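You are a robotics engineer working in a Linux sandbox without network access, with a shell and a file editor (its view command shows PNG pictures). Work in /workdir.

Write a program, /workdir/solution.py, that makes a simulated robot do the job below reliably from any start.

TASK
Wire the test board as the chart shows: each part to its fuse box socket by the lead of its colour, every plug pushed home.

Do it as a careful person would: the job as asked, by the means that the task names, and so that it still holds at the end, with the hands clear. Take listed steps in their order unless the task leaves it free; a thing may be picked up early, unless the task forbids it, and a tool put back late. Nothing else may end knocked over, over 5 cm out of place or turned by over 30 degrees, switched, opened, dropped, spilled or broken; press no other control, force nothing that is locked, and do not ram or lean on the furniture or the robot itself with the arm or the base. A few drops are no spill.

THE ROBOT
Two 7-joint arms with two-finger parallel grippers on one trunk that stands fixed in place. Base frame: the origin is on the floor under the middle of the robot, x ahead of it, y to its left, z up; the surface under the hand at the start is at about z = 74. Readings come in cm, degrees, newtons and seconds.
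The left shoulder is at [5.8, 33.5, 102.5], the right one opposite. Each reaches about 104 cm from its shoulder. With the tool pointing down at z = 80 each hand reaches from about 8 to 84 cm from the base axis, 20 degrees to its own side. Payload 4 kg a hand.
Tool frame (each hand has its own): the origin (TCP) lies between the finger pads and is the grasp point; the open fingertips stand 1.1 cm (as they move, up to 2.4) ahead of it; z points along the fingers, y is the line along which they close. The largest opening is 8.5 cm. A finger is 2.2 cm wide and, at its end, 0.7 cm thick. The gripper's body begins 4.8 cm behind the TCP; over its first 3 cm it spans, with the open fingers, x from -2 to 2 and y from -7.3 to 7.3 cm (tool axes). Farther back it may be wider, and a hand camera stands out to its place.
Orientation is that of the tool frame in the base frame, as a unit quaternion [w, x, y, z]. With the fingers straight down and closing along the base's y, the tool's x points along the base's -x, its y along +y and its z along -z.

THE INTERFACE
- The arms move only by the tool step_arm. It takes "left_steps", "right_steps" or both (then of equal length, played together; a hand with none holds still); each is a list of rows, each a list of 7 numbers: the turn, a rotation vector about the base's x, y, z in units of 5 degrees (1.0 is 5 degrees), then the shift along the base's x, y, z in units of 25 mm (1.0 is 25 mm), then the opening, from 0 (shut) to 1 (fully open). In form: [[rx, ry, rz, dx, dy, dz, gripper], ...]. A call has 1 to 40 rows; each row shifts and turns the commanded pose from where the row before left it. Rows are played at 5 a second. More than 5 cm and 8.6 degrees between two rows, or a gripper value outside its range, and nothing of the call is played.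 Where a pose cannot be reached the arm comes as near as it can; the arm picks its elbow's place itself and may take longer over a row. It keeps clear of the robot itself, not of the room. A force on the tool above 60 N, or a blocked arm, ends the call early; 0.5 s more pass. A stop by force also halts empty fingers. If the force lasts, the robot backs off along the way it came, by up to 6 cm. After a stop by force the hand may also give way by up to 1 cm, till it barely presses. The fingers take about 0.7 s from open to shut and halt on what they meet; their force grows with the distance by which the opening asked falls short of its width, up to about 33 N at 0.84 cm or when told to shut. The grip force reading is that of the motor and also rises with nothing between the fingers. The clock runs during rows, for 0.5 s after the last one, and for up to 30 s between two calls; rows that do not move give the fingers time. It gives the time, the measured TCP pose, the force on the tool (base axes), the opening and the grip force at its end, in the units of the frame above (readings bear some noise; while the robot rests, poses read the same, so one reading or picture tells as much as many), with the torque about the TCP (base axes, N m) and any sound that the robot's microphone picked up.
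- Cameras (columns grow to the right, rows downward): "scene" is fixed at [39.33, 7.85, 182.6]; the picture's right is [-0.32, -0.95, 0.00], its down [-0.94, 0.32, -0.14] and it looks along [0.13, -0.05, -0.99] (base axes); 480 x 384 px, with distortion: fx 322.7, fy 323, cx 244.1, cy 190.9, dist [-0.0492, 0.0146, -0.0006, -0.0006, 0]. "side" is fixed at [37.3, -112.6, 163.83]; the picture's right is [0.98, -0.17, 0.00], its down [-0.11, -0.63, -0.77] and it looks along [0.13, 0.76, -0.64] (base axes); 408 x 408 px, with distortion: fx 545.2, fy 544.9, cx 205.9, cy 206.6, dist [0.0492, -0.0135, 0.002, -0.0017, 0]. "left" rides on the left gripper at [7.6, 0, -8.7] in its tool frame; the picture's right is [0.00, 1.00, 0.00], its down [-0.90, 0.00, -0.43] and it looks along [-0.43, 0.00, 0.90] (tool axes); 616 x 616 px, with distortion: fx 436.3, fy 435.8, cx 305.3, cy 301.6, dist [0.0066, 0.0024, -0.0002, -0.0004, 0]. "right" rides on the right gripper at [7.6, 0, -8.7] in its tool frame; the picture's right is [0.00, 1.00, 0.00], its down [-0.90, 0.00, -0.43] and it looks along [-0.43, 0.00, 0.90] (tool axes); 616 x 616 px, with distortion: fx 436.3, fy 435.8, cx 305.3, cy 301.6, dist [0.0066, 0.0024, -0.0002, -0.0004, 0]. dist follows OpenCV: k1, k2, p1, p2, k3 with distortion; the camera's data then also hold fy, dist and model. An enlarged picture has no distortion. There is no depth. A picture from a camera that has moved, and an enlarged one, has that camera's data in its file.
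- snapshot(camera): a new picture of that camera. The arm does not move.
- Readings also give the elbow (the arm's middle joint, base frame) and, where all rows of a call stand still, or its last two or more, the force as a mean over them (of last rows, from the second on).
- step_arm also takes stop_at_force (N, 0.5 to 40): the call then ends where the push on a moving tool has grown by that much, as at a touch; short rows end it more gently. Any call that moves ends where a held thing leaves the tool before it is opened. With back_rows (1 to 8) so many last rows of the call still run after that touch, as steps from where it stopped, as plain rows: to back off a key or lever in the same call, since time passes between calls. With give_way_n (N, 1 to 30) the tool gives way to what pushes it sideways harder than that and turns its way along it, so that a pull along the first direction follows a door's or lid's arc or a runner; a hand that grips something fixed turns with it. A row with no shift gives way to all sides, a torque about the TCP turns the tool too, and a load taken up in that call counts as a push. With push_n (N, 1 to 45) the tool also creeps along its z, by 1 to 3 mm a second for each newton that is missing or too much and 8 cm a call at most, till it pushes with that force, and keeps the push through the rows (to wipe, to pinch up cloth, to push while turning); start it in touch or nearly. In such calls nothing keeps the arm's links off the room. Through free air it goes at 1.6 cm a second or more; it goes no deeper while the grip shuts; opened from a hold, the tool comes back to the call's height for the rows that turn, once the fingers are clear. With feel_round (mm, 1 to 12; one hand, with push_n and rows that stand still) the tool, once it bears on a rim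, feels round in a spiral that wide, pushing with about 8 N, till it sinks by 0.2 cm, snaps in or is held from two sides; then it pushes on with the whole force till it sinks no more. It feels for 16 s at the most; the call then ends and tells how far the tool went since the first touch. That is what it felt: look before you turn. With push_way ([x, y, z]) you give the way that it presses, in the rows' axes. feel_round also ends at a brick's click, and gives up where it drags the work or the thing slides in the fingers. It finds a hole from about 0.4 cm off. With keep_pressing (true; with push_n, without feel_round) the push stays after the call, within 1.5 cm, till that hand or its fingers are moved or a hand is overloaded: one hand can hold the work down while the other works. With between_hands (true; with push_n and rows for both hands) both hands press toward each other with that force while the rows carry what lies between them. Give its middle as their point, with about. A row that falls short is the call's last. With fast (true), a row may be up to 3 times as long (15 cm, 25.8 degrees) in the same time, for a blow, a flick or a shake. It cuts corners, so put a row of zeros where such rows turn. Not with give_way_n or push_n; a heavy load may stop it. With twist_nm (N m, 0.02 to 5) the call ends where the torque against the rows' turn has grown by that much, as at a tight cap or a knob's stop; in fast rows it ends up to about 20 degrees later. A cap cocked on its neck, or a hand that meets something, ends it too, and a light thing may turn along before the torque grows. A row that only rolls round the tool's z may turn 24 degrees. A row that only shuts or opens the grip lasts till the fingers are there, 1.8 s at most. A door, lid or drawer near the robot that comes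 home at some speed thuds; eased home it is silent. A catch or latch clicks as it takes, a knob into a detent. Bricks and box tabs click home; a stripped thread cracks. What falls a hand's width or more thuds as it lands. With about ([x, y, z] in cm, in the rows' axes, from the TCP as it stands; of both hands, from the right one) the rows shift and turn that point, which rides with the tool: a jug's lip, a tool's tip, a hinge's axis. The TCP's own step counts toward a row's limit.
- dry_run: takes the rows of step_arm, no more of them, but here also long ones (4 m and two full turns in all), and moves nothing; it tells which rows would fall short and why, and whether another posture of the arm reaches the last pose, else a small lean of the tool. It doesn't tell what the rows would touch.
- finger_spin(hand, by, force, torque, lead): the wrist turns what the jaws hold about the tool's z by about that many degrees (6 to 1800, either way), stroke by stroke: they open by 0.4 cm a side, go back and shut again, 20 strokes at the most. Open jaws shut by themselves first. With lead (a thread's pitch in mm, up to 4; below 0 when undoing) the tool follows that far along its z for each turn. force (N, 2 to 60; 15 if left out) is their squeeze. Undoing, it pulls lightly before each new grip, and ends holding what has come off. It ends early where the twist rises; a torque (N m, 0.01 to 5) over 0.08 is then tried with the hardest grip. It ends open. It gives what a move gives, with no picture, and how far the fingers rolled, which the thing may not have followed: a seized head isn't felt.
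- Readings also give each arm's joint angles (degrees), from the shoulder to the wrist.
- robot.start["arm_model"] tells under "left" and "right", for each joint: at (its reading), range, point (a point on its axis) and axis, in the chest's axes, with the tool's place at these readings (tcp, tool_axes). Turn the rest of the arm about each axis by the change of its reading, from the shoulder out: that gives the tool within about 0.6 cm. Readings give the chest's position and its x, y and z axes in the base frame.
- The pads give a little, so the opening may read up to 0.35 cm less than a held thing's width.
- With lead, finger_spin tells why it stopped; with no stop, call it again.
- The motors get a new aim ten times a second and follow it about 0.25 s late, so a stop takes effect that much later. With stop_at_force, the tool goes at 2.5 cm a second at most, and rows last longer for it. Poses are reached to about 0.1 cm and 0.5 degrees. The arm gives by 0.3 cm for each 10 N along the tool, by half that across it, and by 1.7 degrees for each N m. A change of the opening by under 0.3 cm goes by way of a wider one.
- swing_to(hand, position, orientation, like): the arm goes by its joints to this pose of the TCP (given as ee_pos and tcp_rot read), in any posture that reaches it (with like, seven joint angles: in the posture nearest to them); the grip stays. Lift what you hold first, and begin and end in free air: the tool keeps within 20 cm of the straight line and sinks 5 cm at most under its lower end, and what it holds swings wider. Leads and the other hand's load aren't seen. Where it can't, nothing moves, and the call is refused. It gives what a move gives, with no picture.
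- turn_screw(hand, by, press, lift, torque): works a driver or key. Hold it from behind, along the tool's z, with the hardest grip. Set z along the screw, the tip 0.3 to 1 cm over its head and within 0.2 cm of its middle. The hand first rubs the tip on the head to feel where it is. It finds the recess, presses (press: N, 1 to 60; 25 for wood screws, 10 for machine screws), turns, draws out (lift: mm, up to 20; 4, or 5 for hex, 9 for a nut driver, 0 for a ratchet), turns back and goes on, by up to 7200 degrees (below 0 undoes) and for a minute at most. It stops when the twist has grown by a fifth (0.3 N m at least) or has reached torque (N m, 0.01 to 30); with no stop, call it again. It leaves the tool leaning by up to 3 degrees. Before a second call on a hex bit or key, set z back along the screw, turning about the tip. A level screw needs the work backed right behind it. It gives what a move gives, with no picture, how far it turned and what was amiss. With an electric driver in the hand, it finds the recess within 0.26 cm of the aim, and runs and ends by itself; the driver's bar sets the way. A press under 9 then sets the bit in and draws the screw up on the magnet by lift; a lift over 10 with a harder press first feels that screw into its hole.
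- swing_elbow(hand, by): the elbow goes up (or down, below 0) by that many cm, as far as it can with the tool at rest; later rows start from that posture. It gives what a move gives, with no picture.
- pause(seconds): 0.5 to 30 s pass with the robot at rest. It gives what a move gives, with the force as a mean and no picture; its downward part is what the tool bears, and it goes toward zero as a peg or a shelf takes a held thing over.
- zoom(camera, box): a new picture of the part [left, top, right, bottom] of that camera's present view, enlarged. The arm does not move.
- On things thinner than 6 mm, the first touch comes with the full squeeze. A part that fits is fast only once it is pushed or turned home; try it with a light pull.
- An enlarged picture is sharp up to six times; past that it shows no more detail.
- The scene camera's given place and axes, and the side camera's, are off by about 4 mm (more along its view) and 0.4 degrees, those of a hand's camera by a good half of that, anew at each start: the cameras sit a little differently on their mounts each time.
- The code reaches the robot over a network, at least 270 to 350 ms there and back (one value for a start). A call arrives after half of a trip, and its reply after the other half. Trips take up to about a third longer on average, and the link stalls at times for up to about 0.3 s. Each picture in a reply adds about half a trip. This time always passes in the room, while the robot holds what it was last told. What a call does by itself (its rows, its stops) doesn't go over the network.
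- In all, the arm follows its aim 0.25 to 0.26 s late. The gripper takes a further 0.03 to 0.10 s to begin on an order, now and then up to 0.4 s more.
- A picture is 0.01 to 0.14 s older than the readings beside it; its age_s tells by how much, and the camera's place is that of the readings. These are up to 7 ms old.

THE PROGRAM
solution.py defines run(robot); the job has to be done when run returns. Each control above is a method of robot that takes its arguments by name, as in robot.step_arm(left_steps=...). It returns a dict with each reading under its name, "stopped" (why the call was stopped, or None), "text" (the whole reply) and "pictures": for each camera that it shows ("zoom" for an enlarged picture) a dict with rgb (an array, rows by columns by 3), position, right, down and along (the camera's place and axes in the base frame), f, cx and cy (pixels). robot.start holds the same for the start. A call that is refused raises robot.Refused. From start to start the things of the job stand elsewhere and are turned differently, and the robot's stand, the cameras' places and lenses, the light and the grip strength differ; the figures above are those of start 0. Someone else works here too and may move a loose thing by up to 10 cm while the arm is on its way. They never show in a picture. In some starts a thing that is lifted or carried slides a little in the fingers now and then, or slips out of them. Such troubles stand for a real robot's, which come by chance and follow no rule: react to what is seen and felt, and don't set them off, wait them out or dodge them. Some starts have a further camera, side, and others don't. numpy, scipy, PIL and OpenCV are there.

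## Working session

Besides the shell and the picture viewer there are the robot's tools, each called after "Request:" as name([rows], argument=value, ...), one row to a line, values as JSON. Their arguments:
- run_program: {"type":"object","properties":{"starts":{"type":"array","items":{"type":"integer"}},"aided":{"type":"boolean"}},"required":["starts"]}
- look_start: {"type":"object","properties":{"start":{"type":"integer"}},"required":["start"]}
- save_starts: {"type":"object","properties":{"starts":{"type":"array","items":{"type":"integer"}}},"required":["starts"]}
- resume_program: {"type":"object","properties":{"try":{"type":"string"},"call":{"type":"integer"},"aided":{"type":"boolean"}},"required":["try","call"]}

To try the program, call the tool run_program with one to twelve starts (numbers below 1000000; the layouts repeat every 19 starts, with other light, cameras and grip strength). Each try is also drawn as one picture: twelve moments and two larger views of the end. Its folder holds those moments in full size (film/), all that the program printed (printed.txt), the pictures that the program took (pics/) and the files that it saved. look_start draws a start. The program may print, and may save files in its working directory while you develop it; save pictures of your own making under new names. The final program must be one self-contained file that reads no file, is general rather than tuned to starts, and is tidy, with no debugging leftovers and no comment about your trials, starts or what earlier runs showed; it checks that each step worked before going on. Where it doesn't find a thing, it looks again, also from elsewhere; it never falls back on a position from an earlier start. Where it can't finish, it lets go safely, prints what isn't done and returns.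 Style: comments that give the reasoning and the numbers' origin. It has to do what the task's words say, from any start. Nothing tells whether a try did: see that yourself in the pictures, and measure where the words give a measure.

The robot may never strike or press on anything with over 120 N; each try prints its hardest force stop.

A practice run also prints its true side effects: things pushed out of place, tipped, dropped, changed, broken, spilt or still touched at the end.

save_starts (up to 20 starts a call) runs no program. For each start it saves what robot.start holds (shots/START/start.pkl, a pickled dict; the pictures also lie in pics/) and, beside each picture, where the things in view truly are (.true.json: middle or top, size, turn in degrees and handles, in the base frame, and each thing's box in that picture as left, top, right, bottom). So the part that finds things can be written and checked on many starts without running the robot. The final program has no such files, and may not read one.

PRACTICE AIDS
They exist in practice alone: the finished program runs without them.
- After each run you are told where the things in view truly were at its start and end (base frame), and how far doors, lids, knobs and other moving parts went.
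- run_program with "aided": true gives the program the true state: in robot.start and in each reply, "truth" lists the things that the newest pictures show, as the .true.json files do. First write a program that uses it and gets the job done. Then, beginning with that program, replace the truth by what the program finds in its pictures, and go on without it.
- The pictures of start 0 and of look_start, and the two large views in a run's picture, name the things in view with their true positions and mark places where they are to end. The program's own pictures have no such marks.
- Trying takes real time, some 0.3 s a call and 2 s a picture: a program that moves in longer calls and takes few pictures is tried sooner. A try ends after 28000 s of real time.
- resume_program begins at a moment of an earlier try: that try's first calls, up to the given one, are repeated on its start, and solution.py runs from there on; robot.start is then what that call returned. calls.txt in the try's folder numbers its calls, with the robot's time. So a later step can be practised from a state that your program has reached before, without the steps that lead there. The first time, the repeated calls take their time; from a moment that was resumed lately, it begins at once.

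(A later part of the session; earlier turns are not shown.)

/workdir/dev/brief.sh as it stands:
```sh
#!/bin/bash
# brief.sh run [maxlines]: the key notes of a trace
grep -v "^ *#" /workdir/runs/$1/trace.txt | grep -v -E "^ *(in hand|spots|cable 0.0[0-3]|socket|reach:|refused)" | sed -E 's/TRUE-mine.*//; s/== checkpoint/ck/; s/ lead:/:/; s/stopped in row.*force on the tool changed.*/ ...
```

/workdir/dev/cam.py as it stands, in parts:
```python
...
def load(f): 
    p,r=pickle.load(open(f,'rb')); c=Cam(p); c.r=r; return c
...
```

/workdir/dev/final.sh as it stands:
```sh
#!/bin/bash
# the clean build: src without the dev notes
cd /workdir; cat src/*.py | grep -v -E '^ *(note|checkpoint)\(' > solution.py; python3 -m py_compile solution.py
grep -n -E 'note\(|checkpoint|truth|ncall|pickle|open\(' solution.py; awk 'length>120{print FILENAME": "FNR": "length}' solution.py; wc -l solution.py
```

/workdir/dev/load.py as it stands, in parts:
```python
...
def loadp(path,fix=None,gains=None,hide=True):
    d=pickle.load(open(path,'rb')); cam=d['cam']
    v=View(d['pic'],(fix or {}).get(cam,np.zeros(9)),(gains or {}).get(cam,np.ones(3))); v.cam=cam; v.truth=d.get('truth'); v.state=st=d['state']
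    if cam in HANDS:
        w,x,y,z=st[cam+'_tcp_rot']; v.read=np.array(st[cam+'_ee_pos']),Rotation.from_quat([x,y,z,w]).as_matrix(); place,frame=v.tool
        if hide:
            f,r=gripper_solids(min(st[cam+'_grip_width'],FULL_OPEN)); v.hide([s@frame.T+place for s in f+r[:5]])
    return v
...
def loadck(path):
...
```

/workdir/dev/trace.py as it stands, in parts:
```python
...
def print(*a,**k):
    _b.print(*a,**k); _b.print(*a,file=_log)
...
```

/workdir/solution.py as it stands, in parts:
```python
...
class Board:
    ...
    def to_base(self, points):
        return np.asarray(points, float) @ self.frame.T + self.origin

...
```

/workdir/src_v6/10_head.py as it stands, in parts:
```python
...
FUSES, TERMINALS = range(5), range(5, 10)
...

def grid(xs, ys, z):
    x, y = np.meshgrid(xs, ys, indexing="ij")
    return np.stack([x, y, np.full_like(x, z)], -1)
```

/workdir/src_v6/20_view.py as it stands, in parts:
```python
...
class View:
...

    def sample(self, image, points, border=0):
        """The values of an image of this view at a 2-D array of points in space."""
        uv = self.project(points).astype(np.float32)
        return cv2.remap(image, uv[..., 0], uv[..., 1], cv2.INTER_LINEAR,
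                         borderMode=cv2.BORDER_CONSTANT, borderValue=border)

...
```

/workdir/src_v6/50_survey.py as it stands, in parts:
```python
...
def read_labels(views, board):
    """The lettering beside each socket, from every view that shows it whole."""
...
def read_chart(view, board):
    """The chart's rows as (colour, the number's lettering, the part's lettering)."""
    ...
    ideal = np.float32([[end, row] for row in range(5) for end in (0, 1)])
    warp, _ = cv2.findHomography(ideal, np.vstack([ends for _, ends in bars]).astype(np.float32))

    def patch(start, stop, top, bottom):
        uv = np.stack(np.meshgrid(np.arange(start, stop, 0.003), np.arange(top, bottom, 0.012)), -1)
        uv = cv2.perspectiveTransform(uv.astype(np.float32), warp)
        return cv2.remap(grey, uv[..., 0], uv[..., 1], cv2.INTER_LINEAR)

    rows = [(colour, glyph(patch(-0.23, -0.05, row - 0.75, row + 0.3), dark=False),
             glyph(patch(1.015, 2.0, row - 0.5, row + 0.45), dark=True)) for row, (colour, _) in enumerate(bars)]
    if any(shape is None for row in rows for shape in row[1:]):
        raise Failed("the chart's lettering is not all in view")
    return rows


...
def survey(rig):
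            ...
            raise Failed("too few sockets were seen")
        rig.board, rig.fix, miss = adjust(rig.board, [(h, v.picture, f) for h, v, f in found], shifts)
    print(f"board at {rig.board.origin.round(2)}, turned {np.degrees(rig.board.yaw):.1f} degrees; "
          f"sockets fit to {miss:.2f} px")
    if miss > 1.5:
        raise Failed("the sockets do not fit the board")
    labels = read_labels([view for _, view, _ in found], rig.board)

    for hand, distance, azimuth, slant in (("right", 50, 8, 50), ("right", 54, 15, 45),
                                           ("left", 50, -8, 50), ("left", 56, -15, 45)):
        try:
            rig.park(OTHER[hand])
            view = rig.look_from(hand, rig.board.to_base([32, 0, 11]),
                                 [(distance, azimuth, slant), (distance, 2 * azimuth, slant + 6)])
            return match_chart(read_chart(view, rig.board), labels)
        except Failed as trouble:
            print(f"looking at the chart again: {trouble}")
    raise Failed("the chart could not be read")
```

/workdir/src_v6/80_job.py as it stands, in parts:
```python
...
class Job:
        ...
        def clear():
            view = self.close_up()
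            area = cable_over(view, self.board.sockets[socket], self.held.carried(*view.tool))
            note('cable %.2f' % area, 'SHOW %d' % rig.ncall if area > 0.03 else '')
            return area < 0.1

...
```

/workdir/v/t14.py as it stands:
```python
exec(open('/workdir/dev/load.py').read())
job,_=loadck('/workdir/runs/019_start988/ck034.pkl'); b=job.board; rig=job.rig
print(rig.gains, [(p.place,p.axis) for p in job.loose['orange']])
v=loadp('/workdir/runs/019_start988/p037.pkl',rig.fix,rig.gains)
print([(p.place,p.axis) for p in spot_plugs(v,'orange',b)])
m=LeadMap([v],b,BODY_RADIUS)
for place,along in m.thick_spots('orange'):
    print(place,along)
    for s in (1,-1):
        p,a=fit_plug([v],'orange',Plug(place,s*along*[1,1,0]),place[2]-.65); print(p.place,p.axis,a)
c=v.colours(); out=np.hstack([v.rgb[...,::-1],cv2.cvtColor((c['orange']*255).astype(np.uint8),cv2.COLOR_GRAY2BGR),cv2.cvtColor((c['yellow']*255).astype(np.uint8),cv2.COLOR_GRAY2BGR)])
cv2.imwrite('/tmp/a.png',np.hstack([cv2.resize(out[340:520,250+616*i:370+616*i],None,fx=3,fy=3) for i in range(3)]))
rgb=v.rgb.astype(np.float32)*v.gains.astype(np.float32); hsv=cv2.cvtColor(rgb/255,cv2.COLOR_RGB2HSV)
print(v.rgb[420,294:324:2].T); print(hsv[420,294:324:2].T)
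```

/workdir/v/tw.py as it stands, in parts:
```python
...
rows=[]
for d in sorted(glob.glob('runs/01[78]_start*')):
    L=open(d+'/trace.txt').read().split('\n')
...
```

View /workdir/runs/020_start1023/film.png

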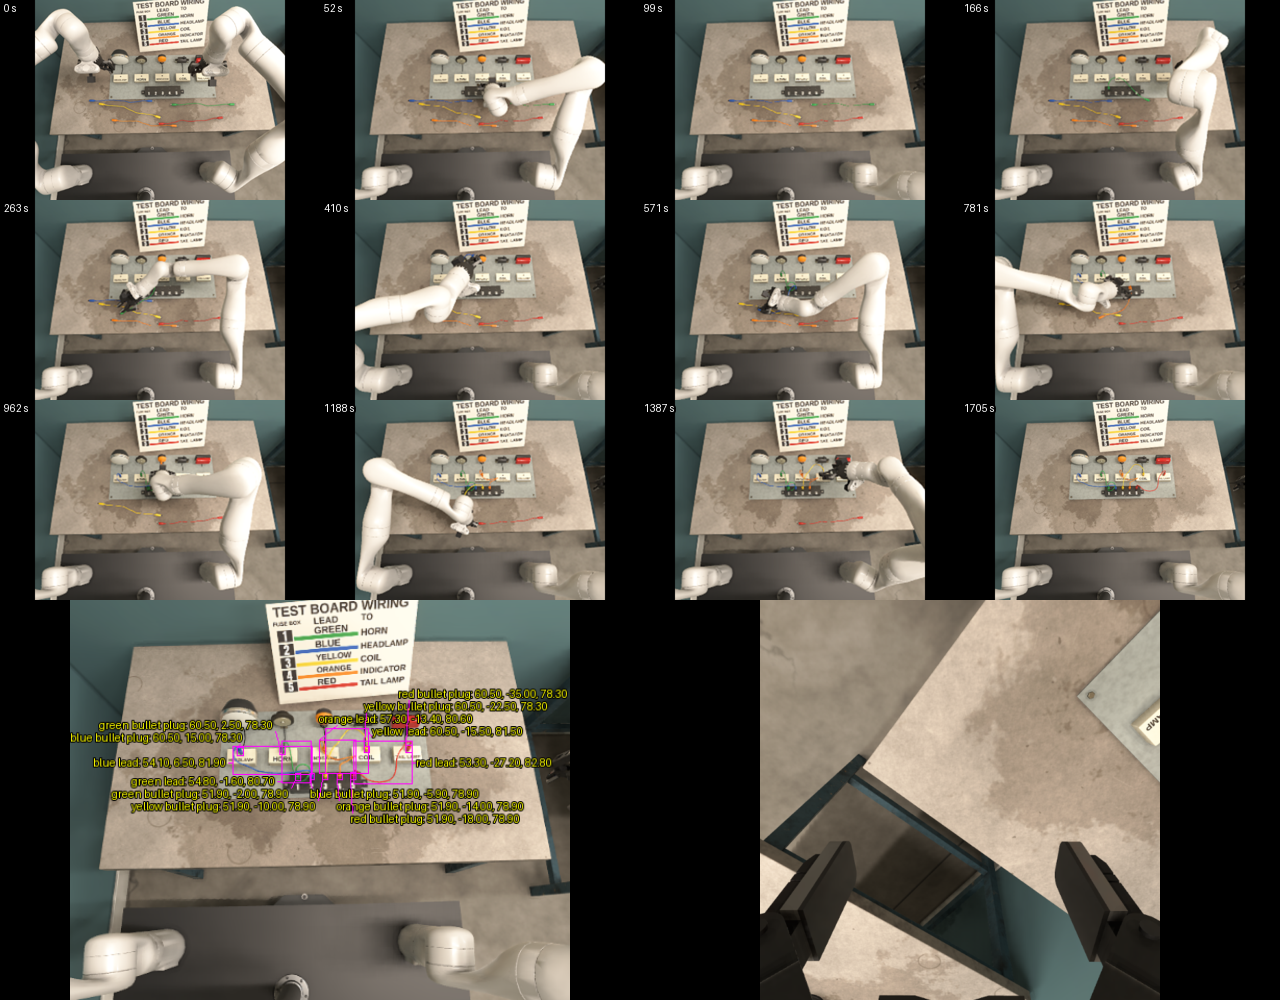

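```bash
cd /workdir; dev/brief.sh 020_start1023 40 | cut -c1-330 | sed -n 2,30p; dev/brief.sh 020_start1011 40 | grep "did not" | cut -c1-400; sed -i "s#runs/01\[78\]_start#runs/020_start#" v/tw.py; python3 v/tw.py | awk '$0 ~ /FAIL|0\.[1-9]/'
```

```text
ck 34 green | right 1.97 | plug [-8.91 -6.47 0.65] [ 0.01 1. -0. ] h 0.65 a 1.01  | REFUSED swing_to swing_to was refused: it found no way there; nothing moved | tip [ 0.04 -0.09 -0.08] | 
ck 65 green | right 5.7 | REFUSED swing_to swing_to was refused: it found no way there; nothing moved | REFUSED swing_to swing_to was refused: it found no way there; nothing moved | plug [ -6.19 -14.35 1.08] [-0.23 -0.9 -0.38] h 1.08 a 0.95  | 
ck 94 green | right 2.32 | plug [-13.06 23.32 0.65] [-0.5 0.87 0. ] h 0.65 a 1.01  | tip [-0.12 0.02 -0.08] | 
ck 131 blue | blue: NOROOM | blue: the fingers have no room at the plug | blue: NOARM | right 3.88 | plug [-5.46 41.96 0.65] [ 0.03 1. -0. ] h 0.65 a 1.05  | tip [-0.11 -0.02 -0.11] | 
ck 169 blue | blue: NOROOM | blue: the fingers have no room at the plug | left 7.59 | SHOW 202 | 
ck 217 blue | left 4.21 | plug [-12.34 -8. 0.65] [-0.25 -0.97 0. ] h 0.65 a 1.06  | REFUSED swing_to swing_to was refused: it found no way there; nothing moved | REFUSED swing_to swing_to was refused: it found no way there; nothing moved | tip [-0.18 -0.06 -0.17] | 
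ck 254 blue | right 3.72 | plug [-11.56 24.73 0.65] [0.4 0.92 0. ] h 0.65 a 1.07  | tip [-0.05 -0. -0.02] | 
ck 293 orange | left 2.65 | plug [-21.27 -6.04 0.65] [-0.09 -1. 0. ] h 0.65 a 0.97  | orange: a cable lies too close to the plug | right 4.54 | plug [-21.29 -6.04 0.65] [-0.09 -1. 0. ] h 0.65 a 0.96  | 
ck 327 orange | left 2.49 | plug [-10.84 -7.59 0.65] [ 0.26 -0.97 0. ] h 0.65 a 0.93  | tip [-0.17 0.06 -0.1 ] | 
ck 362 orange | right 5.15 | plug [-15.98 12.78 0.65] [-0.38 0.92 -0. ] h 0.65 a 1.07  | orange: a cable lies too close to the plug | right 5.1 | plug [-15.95 12.69 0.65] [-0.37 0.93 -0. ] h 0.65 a 0.89  | 
ck 397 orange | right 5.38 | plug [-21.85 7.54 0.65] [-0.67 0.74 -0. ] h 0.65 a 1.00  | cable 0.11 SHOW 421 | cable 0.24 SHOW 433 | cable 0.21 SHOW 445 | cable 0.41 SHOW 457 | tip [-0.38 0.15 0.08] | orange: the plug did not snap home | 
ck 469 orange | right 3.55 | plug [ -7.56 -28.64 0.65] [ 0.12 -0.99 0. ] h 0.65 a 0.90  | tip [-0.05 -0.08 -0.01] | 
ck 507 yellow | left 5.57 | plug [-14.95 2.75 0.66] [-0.16 -0.99 0.01] h 0.66 a 1.00  | tip [-0.12 -0.01 -0.06] | 
ck 542 yellow | left 2.37 | plug [-7.56 27.14 0.65] [-0.31 0.95 -0. ] h 0.65 a 0.91  | 
ck 567 yellow | yellow: NOARM | left 2.32 | plug [-20. 9.51 0.65] [-1. -0.05 0. ] h 0.65 a 0.94  | 
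ck 593 yellow | yellow: NOARM | left 3.15 | plug [-17.59 17.25 0.65] [-0.92 0.39 0. ] h 0.65 a 0.98  | 
ck 617 yellow | right 2.38 | plug [-13.63 23.39 0.65] [-0.55 0.84 -0. ] h 0.65 a 1.08  | tip [-0.06 -0.04 -0.06] | 
ck 650 red | right 6.08 | plug [-19.84 1.34 0.65] [0.08 1. 0. ] h 0.65 a 1.04  | red: there is no clear way for the plug | 
ck 673 red | right 3.09 | plug [-16.44 -18.56 0.65] [-0.24 -0.97 0. ] h 0.65 a 1.01  | tip [ 0.01 -0.12 -0.04] | 
ck 715 red | right 2.98 | plug [-8.42 15.56 0.65] [-0.3 0.95 0. ] h 0.65 a 0.88  | 
ck 742 red | right 1.03 | plug [ -8.56 -33.63 0.65] [ 0.15 -0.99 -0. ] h 0.65 a 1.00  | tip [-0.19 0.02 -0.06] | 
ck 782 end | SHOW 786 | all five leads are wired | 
ck 158 yellow | left 4.93 | plug [-21.89 5.15 0.65] [-0.94 -0.33 0. ] h 0.65 a 1.06  | cable 0.08 SHOW 185 | tip [ 0.22 0.1 -0.07] | yellow: the plug did not snap home | 
green  tw -281/ 439 az  -15 t0 169 h0 166 r ok   0.5 0.2 0.8 0.7 020/1017 224
orange tw -302/ 418 az    0 t0 152 h0 132 r FAIL 0.1 0.2 0.2 0.4 020/1023 397
orange tw -253/ 467 az   -0 t0 131 h0 140 r ok   0.1 0.1 0.1 0.1 020/1009 255
yellow tw -478/ 242 az   30 t0 164 h0 171 r ok   0.1 020/1015 199
yellow tw -459/ 261 az   -0 t0 184 h0 199 l ok   0.3 0.2 0.1 0.3 020/1010 176
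yellow tw -428/ 292 az  -15 t0 171 h0 190 l ok   0.1 0.1 0.1 0.1 020/988 281
yellow tw -410/ 310 az  -15 t0 167 h0 199 l FAIL 0.1 020/1011 158
```

```bash
cd /workdir; cat > v/t17.py <<'EOF'
exec(open('/workdir/dev/load.py').read())
import sys
for d in sorted(glob.glob('runs/020_*'))+sorted(glob.glob('runs/019_*')):
    ck=sorted(glob.glob(d+'/ck*.pkl'))[0]; job,_=loadck(ck); rig=job.rig; b=job.board
    fs=[f for f in sorted(glob.glob(d+'/p[0-9]*.pkl')) if int(f[-7:-4])<=int(ck[-7:-4])]
    vs=[loadp(f,rig.fix,rig.gains) for f in fs[1:-4]]
    labels=read_labels(vs[:8],b); out=[]
    for v in vs[8:]:
        try: rows=read_chart(v,b)
        except Failed as e: out.append(str(e)); continue
        for col,group in ((1,FUSES),(2,TERMINALS)):
            L=np.array([[max([r[col]@s for s in labels[k]],default=0) for k in group] for r in rows]); ch=linear_sum_assignment(-L)[1]
            own=L[range(5),ch].copy(); L[range(5),ch]=-1
            out.append('min %.2f(%d) gap %.2f'%(own.min(),own.argmin(),(own-L.max(1)).min()))
    print(d[5:],[len(labels[k]) for k in range(10)],*out,sep=' | ')
EOF
python3 v/t17.py
```

```text
020_start1008 | [5, 6, 6, 5, 5, 2, 5, 8, 5, 2] | min 0.98(4) gap 0.42 | min -0.13(2) gap -0.30 | min 0.97(1) gap 0.43 | min 0.98(1) gap 0.70
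020_start1009 | [6, 6, 6, 6, 5, 2, 5, 7, 5, 2] | min 0.99(0) gap 0.42 | min 0.98(3) gap 0.73
020_start1010 | [6, 6, 6, 6, 6, 2, 5, 8, 5, 2] | min 0.99(4) gap 0.27 | min 0.97(0) gap 0.71
020_start1011 | [6, 6, 6, 6, 5, 2, 5, 7, 5, 2] | min 0.98(4) gap 0.42 | min 0.97(1) gap 0.72
020_start1012 | [5, 6, 6, 6, 5, 2, 5, 8, 5, 2] | min 0.98(4) gap 0.38 | min 0.95(1) gap 0.69
020_start1013 | [5, 6, 6, 6, 6, 2, 5, 8, 5, 2] | min 0.98(4) gap 0.47 | min 0.98(0) gap 0.62
020_start1014 | [6, 6, 6, 6, 5, 2, 5, 8, 5, 2] | min 0.99(4) gap 0.39 | min 0.97(0) gap 0.70
020_start1015 | [5, 6, 6, 6, 5, 2, 5, 8, 5, 2] | min 0.98(4) gap 0.28 | min 0.98(1) gap 0.66
020_start1017 | [6, 6, 6, 6, 6, 2, 5, 8, 5, 2] | min 0.98(4) gap 0.29 | min 0.14(3) gap -0.00 | min 0.99(4) gap 0.32 | min 0.96(1) gap 0.71
020_start1019 | [5, 6, 6, 6, 5, 2, 5, 7, 5, 2] | min 0.98(4) gap 0.45 | min 0.98(1) gap 0.69
020_start1023 | [5, 6, 6, 6, 6, 2, 5, 8, 5, 2] | min 0.99(1) gap 0.35 | min 0.97(3) gap 0.72
020_start988 | [6, 6, 6, 6, 5, 2, 5, 7, 5, 2] | min 0.98(4) gap 0.40 | min 0.96(1) gap 0.71
019_start1000 | [6, 6, 6, 6, 5, 2, 5, 7, 5, 2] | min 0.96(4) gap 0.36 | min 0.88(4) gap 0.60
019_start1004 | [6, 6, 6, 6, 6, 2, 5, 8, 5, 2] | min 0.99(4) gap 0.37 | min 0.98(4) gap 0.73
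019_start988 | [6, 6, 6, 6, 5, 2, 5, 7, 5, 2] | min 0.98(4) gap 0.38 | min 0.98(0) gap 0.73
019_start989 | [6, 6, 6, 5, 5, 2, 5, 7, 5, 2] | min 0.97(4) gap 0.27 | min 0.98(0) gap 0.74
019_start990 | [6, 6, 6, 6, 5, 2, 5, 8, 5, 2] | min 0.97(4) gap 0.39 | min 0.97(1) gap 0.72
019_start991 | [6, 6, 6, 6, 5, 2, 5, 7, 5, 2] | min 0.99(4) gap 0.47 | min 0.97(3) gap 0.59
019_start992 | [6, 6, 6, 6, 5, 2, 5, 6, 5, 2] | min 0.98(4) gap 0.42 | min 0.97(1) gap 0.68
019_start993 | [6, 6, 6, 6, 6, 2, 5, 8, 5, 2] | min 0.99(1) gap 0.40 | min 0.93(4) gap 0.68
019_start994 | [6, 6, 6, 6, 6, 2, 5, 8, 5, 2] | min 0.99(2) gap 0.42 | min 0.98(2) gap 0.74
019_start995 | [6, 6, 6, 6, 6, 2, 5, 8, 5, 2] | min 0.98(4) gap 0.36 | min 0.95(0) gap 0.69
019_start996 | [6, 6, 6, 6, 5, 2, 5, 7, 5, 2] | min 0.98(4) gap 0.48 | min 0.98(4) gap 0.73
019_start998 | [6, 6, 6, 6, 5, 2, 5, 8, 5, 2] | min 0.98(4) gap 0.41 | min 0.92(1) gap 0.67
```

```bash
cd /workdir; cat > v/t18.py <<'EOF'
exec(open('/workdir/dev/load.py').read())
g0=glyph; got=[]
def glyph(p,dark):
    r=g0(p,dark)
    if dark: got.append((p,r))
    return r
cols=[]
for d in ('runs/020_start1008','runs/020_start1017'):
    ck=sorted(glob.glob(d+'/ck*.pkl'))[0]; job,_=loadck(ck); rig=job.rig; b=job.board
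    fs=[f for f in sorted(glob.glob(d+'/p[0-9]*.pkl')) if int(f[-7:-4])<=int(ck[-7:-4])]
    v=loadp(fs[9],rig.fix,rig.gains); got.clear(); read_chart(v,b)
    t=[np.hstack([np.clip(p,0,255),cv2.resize(np.clip(128+r.reshape(24,128)*3000,0,255),(300,len(p)))]) for p,r in got]
    cols.append(np.vstack([cv2.cvtColor(np.vstack(t).astype(np.uint8),cv2.COLOR_GRAY2BGR),cv2.resize(v.rgb[...,::-1],(t[0].shape[1],)*2)]))
cv2.imwrite('/tmp/a.png',np.hstack(cols))
EOF
python3 v/t18.py
```

```text
(no output)
```

View /tmp/a.png

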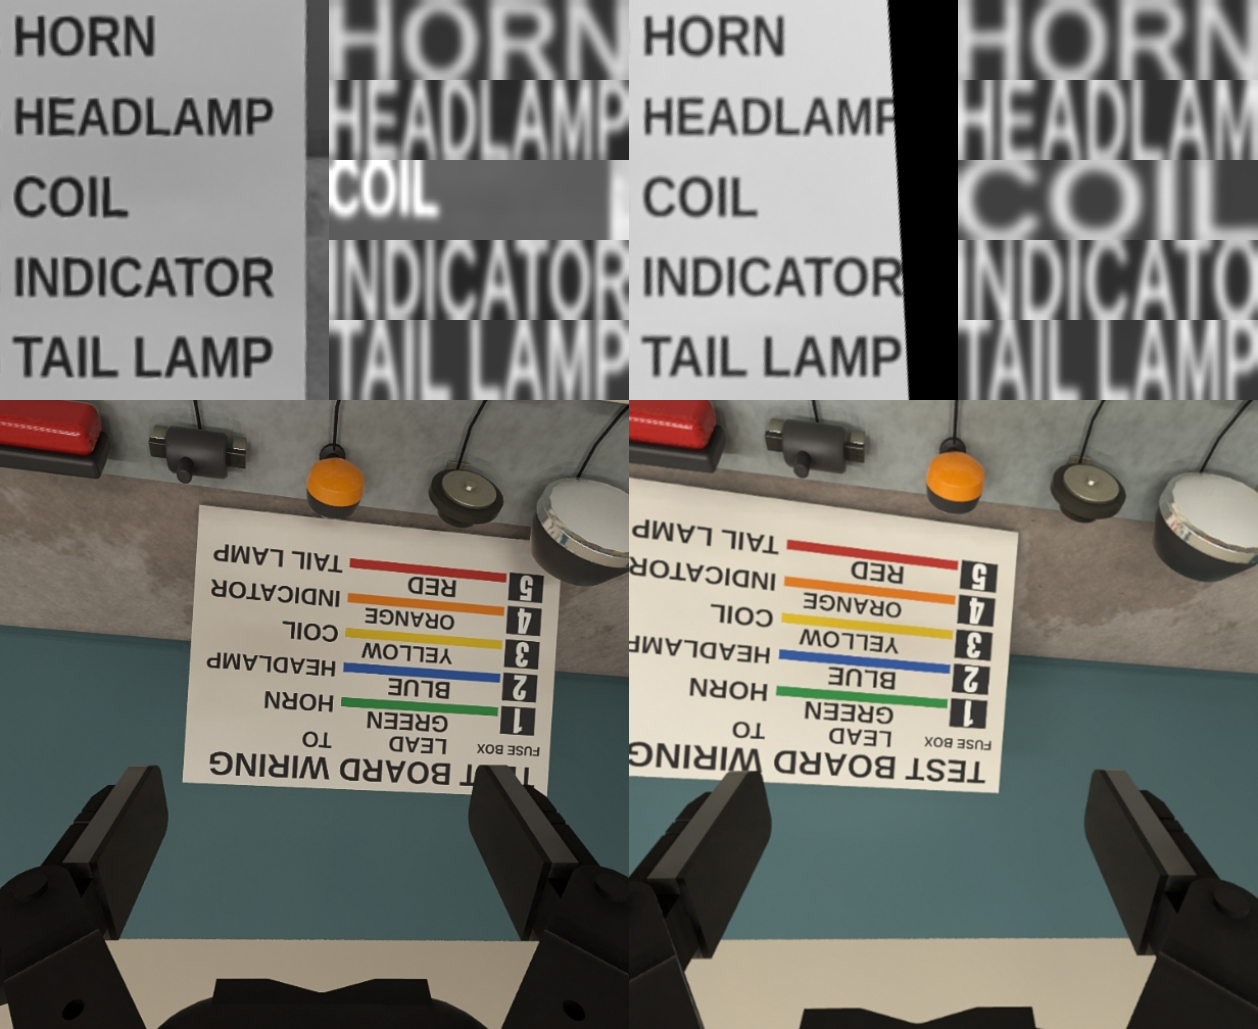

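```bash
cd /workdir; python3 - <<'EOF'
def sub(p,*pairs):
    s=open(p).read()
    for a,b in pairs:
        assert s.count(a)==1,(p,a,s.count(a))
        s=s.replace(a,b)
    open(p,'w').write(s)
sub('src/50_survey.py',('''    rows = [(colour, glyph(patch(-0.23''','''    # The number is printed before the bar; the longest name ends at 1.83, and the sheet at 1.93.
    rows = [(colour, glyph(patch(-0.23'''),('patch(1.015, 2.0,','patch(1.015, 1.9,'),
('''    for hand, distance, azimuth, slant in (("right", 50, 8, 50), ("right", 54, 15, 45),
                                           ("left", 50, -8, 50), ("left", 56, -15, 45)):
''','''    # The chart stands somewhere behind the parts, not always in the middle.
    for hand, y, distance, azimuth, slant in (("right", 0, 50, 8, 50), ("right", -9, 54, 15, 45),
                                              ("left", 9, 54, -15, 45), ("left", 0, 50, -8, 50)):
'''),('rig.board.to_base([32, 0, 11])','rig.board.to_base([32, y, 11])'))
EOF
python3 v/t17.py | awk -F'|' '{print $1,$3,$4,$5,$6}' | sort -k8 | head -30 | cut -c1-120
dev/final.sh; python3 - <<'EOF'
import ast,re,collections
s=open('/workdir/solution.py').read(); t=ast.parse(s)
loads=collections.Counter()
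for n in ast.walk(t):
    if isinstance(n,ast.Name) and isinstance(n.ctx,ast.Load): loads[n.id]+=1
    if isinstance(n,ast.Attribute) and isinstance(n.ctx,ast.Load): loads[n.attr]+=1
for n in ast.walk(t):
    if isinstance(n,(ast.FunctionDef,ast.ClassDef)) and not loads[n.name] and not n.name.startswith('__'): print('unused def',n.name)
    if isinstance(n,ast.Attribute) and isinstance(n.ctx,ast.Store) and not loads[n.attr]: print('unused attr',n.attr)
    if isinstance(n,ast.alias) and not loads[n.asname or n.name]: print('unused import',n.name)
for n in t.body:
    if isinstance(n,ast.Assign):
        for m in ast.walk(n):
            if isinstance(m,ast.Name) and isinstance(m.ctx,ast.Store) and not loads[m.id]: print('unused const',m.id)
for f in ast.walk(t):
    if isinstance(f,ast.FunctionDef):
        L={m.id for m in ast.walk(f) if isinstance(m,ast.Name) and isinstance(m.ctx,ast.Load)}
        S={m.id for m in ast.walk(f) if isinstance(m,ast.Name) and isinstance(m.ctx,ast.Store)}|{a.arg for a in f.args.args}
        if S-L-{'_','self'}: print('unused local',f.name,S-L-{'_','self'})
EOF
```

```text
020_start1017   min 0.98(4) gap 0.29   min 0.14(3) gap 0.00   min 0.99(4) gap 0.32   min 0.97(1) gap 0.70
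019_start991   min 0.99(4) gap 0.47   min 0.97(3) gap 0.59  
019_start1000   min 0.96(4) gap 0.36   min 0.88(4) gap 0.60  
020_start1013   min 0.98(4) gap 0.47   min 0.98(0) gap 0.62  
020_start1015   min 0.98(4) gap 0.28   min 0.98(1) gap 0.66  
019_start998   min 0.98(4) gap 0.41   min 0.92(1) gap 0.67  
019_start992   min 0.98(4) gap 0.42   min 0.97(1) gap 0.68  
019_start993   min 0.99(1) gap 0.40   min 0.93(4) gap 0.68  
019_start995   min 0.98(4) gap 0.36   min 0.95(0) gap 0.69  
020_start1012   min 0.98(4) gap 0.38   min 0.95(1) gap 0.69  
020_start1019   min 0.98(4) gap 0.45   min 0.98(1) gap 0.69  
020_start1010   min 0.99(4) gap 0.27   min 0.97(0) gap 0.70  
020_start1014   min 0.99(4) gap 0.39   min 0.97(1) gap 0.70  
020_start1008   min 0.98(4) gap 0.42   min 0.97(1) gap 0.70   min 0.97(1) gap 0.43   min 0.98(1) gap 0.70
020_start988   min 0.98(4) gap 0.40   min 0.96(1) gap 0.71  
019_start1004   min 0.99(4) gap 0.37   min 0.98(4) gap 0.72  
019_start990   min 0.97(4) gap 0.39   min 0.98(1) gap 0.72  
020_start1011   min 0.98(4) gap 0.42   min 0.97(1) gap 0.72  
020_start1023   min 0.99(1) gap 0.35   min 0.97(3) gap 0.72  
019_start988   min 0.98(4) gap 0.38   min 0.98(0) gap 0.73  
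019_start996   min 0.98(4) gap 0.48   min 0.98(4) gap 0.73  
020_start1009   min 0.99(0) gap 0.42   min 0.98(1) gap 0.73  
019_start989   min 0.97(4) gap 0.27   min 0.98(2) gap 0.74  
019_start994   min 0.99(2) gap 0.42   min 0.98(2) gap 0.74  
1787 solution.py
unused def angle_between
unused def run
unused def on_level
```

```bash
cd /workdir; python3 - <<'EOF'
import re
p='src/10_head.py'; s=open(p).read(); a=s.index('def angle_between'); b=s.index('def grid'); open(p,'w').write(s[:a]+s[b:])
p='src/20_view.py'; s=open(p).read(); a=s.index('    def on_level'); b=s.index('    def sample'); s=s[:a]+s[b:]; open(p,'w').write(s)
EOF
grep -n "rays" src/*.py
```

```text
src/20_view.py:21:        # The camera data put a pixel's middle at half-integers, arrays at integers.
src/20_view.py:38:    def rays(self, pixels):
src/20_view.py:55:        """Mark what lies behind these convex solids (arrays of corners) as unseen."""
```

```bash
cd /workdir; python3 - <<'EOF'
p='src/20_view.py'; s=open(p).read(); a=s.index('    def rays'); b=s.index('    def sample'); s=s[:a]+s[b:]; open(p,'w').write(s)
EOF
dev/build.sh dev/trace.py dev/e6.py; grep -n -E "\.rays|on_level|angle_between" solution.py; python3 v/t14.py | sed -n 2p; cp -r src src_v7
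cat > dev/verdict.py <<'EOF'
"""verdict.py: reads 'truly, at the end' lines from a run folder, if saved there"""
EOF
rm dev/verdict.py; ls runs/020_start1008 | grep -v -E "^(p|ck)[0-9]+.pkl"
```

```text
[(array([41.2 , -7.56, 74.69]), array([-0.05, -1.  ,  0.01]))]
calls.txt
film
film.png
pics
printed.txt
solution.py
trace.txt
```

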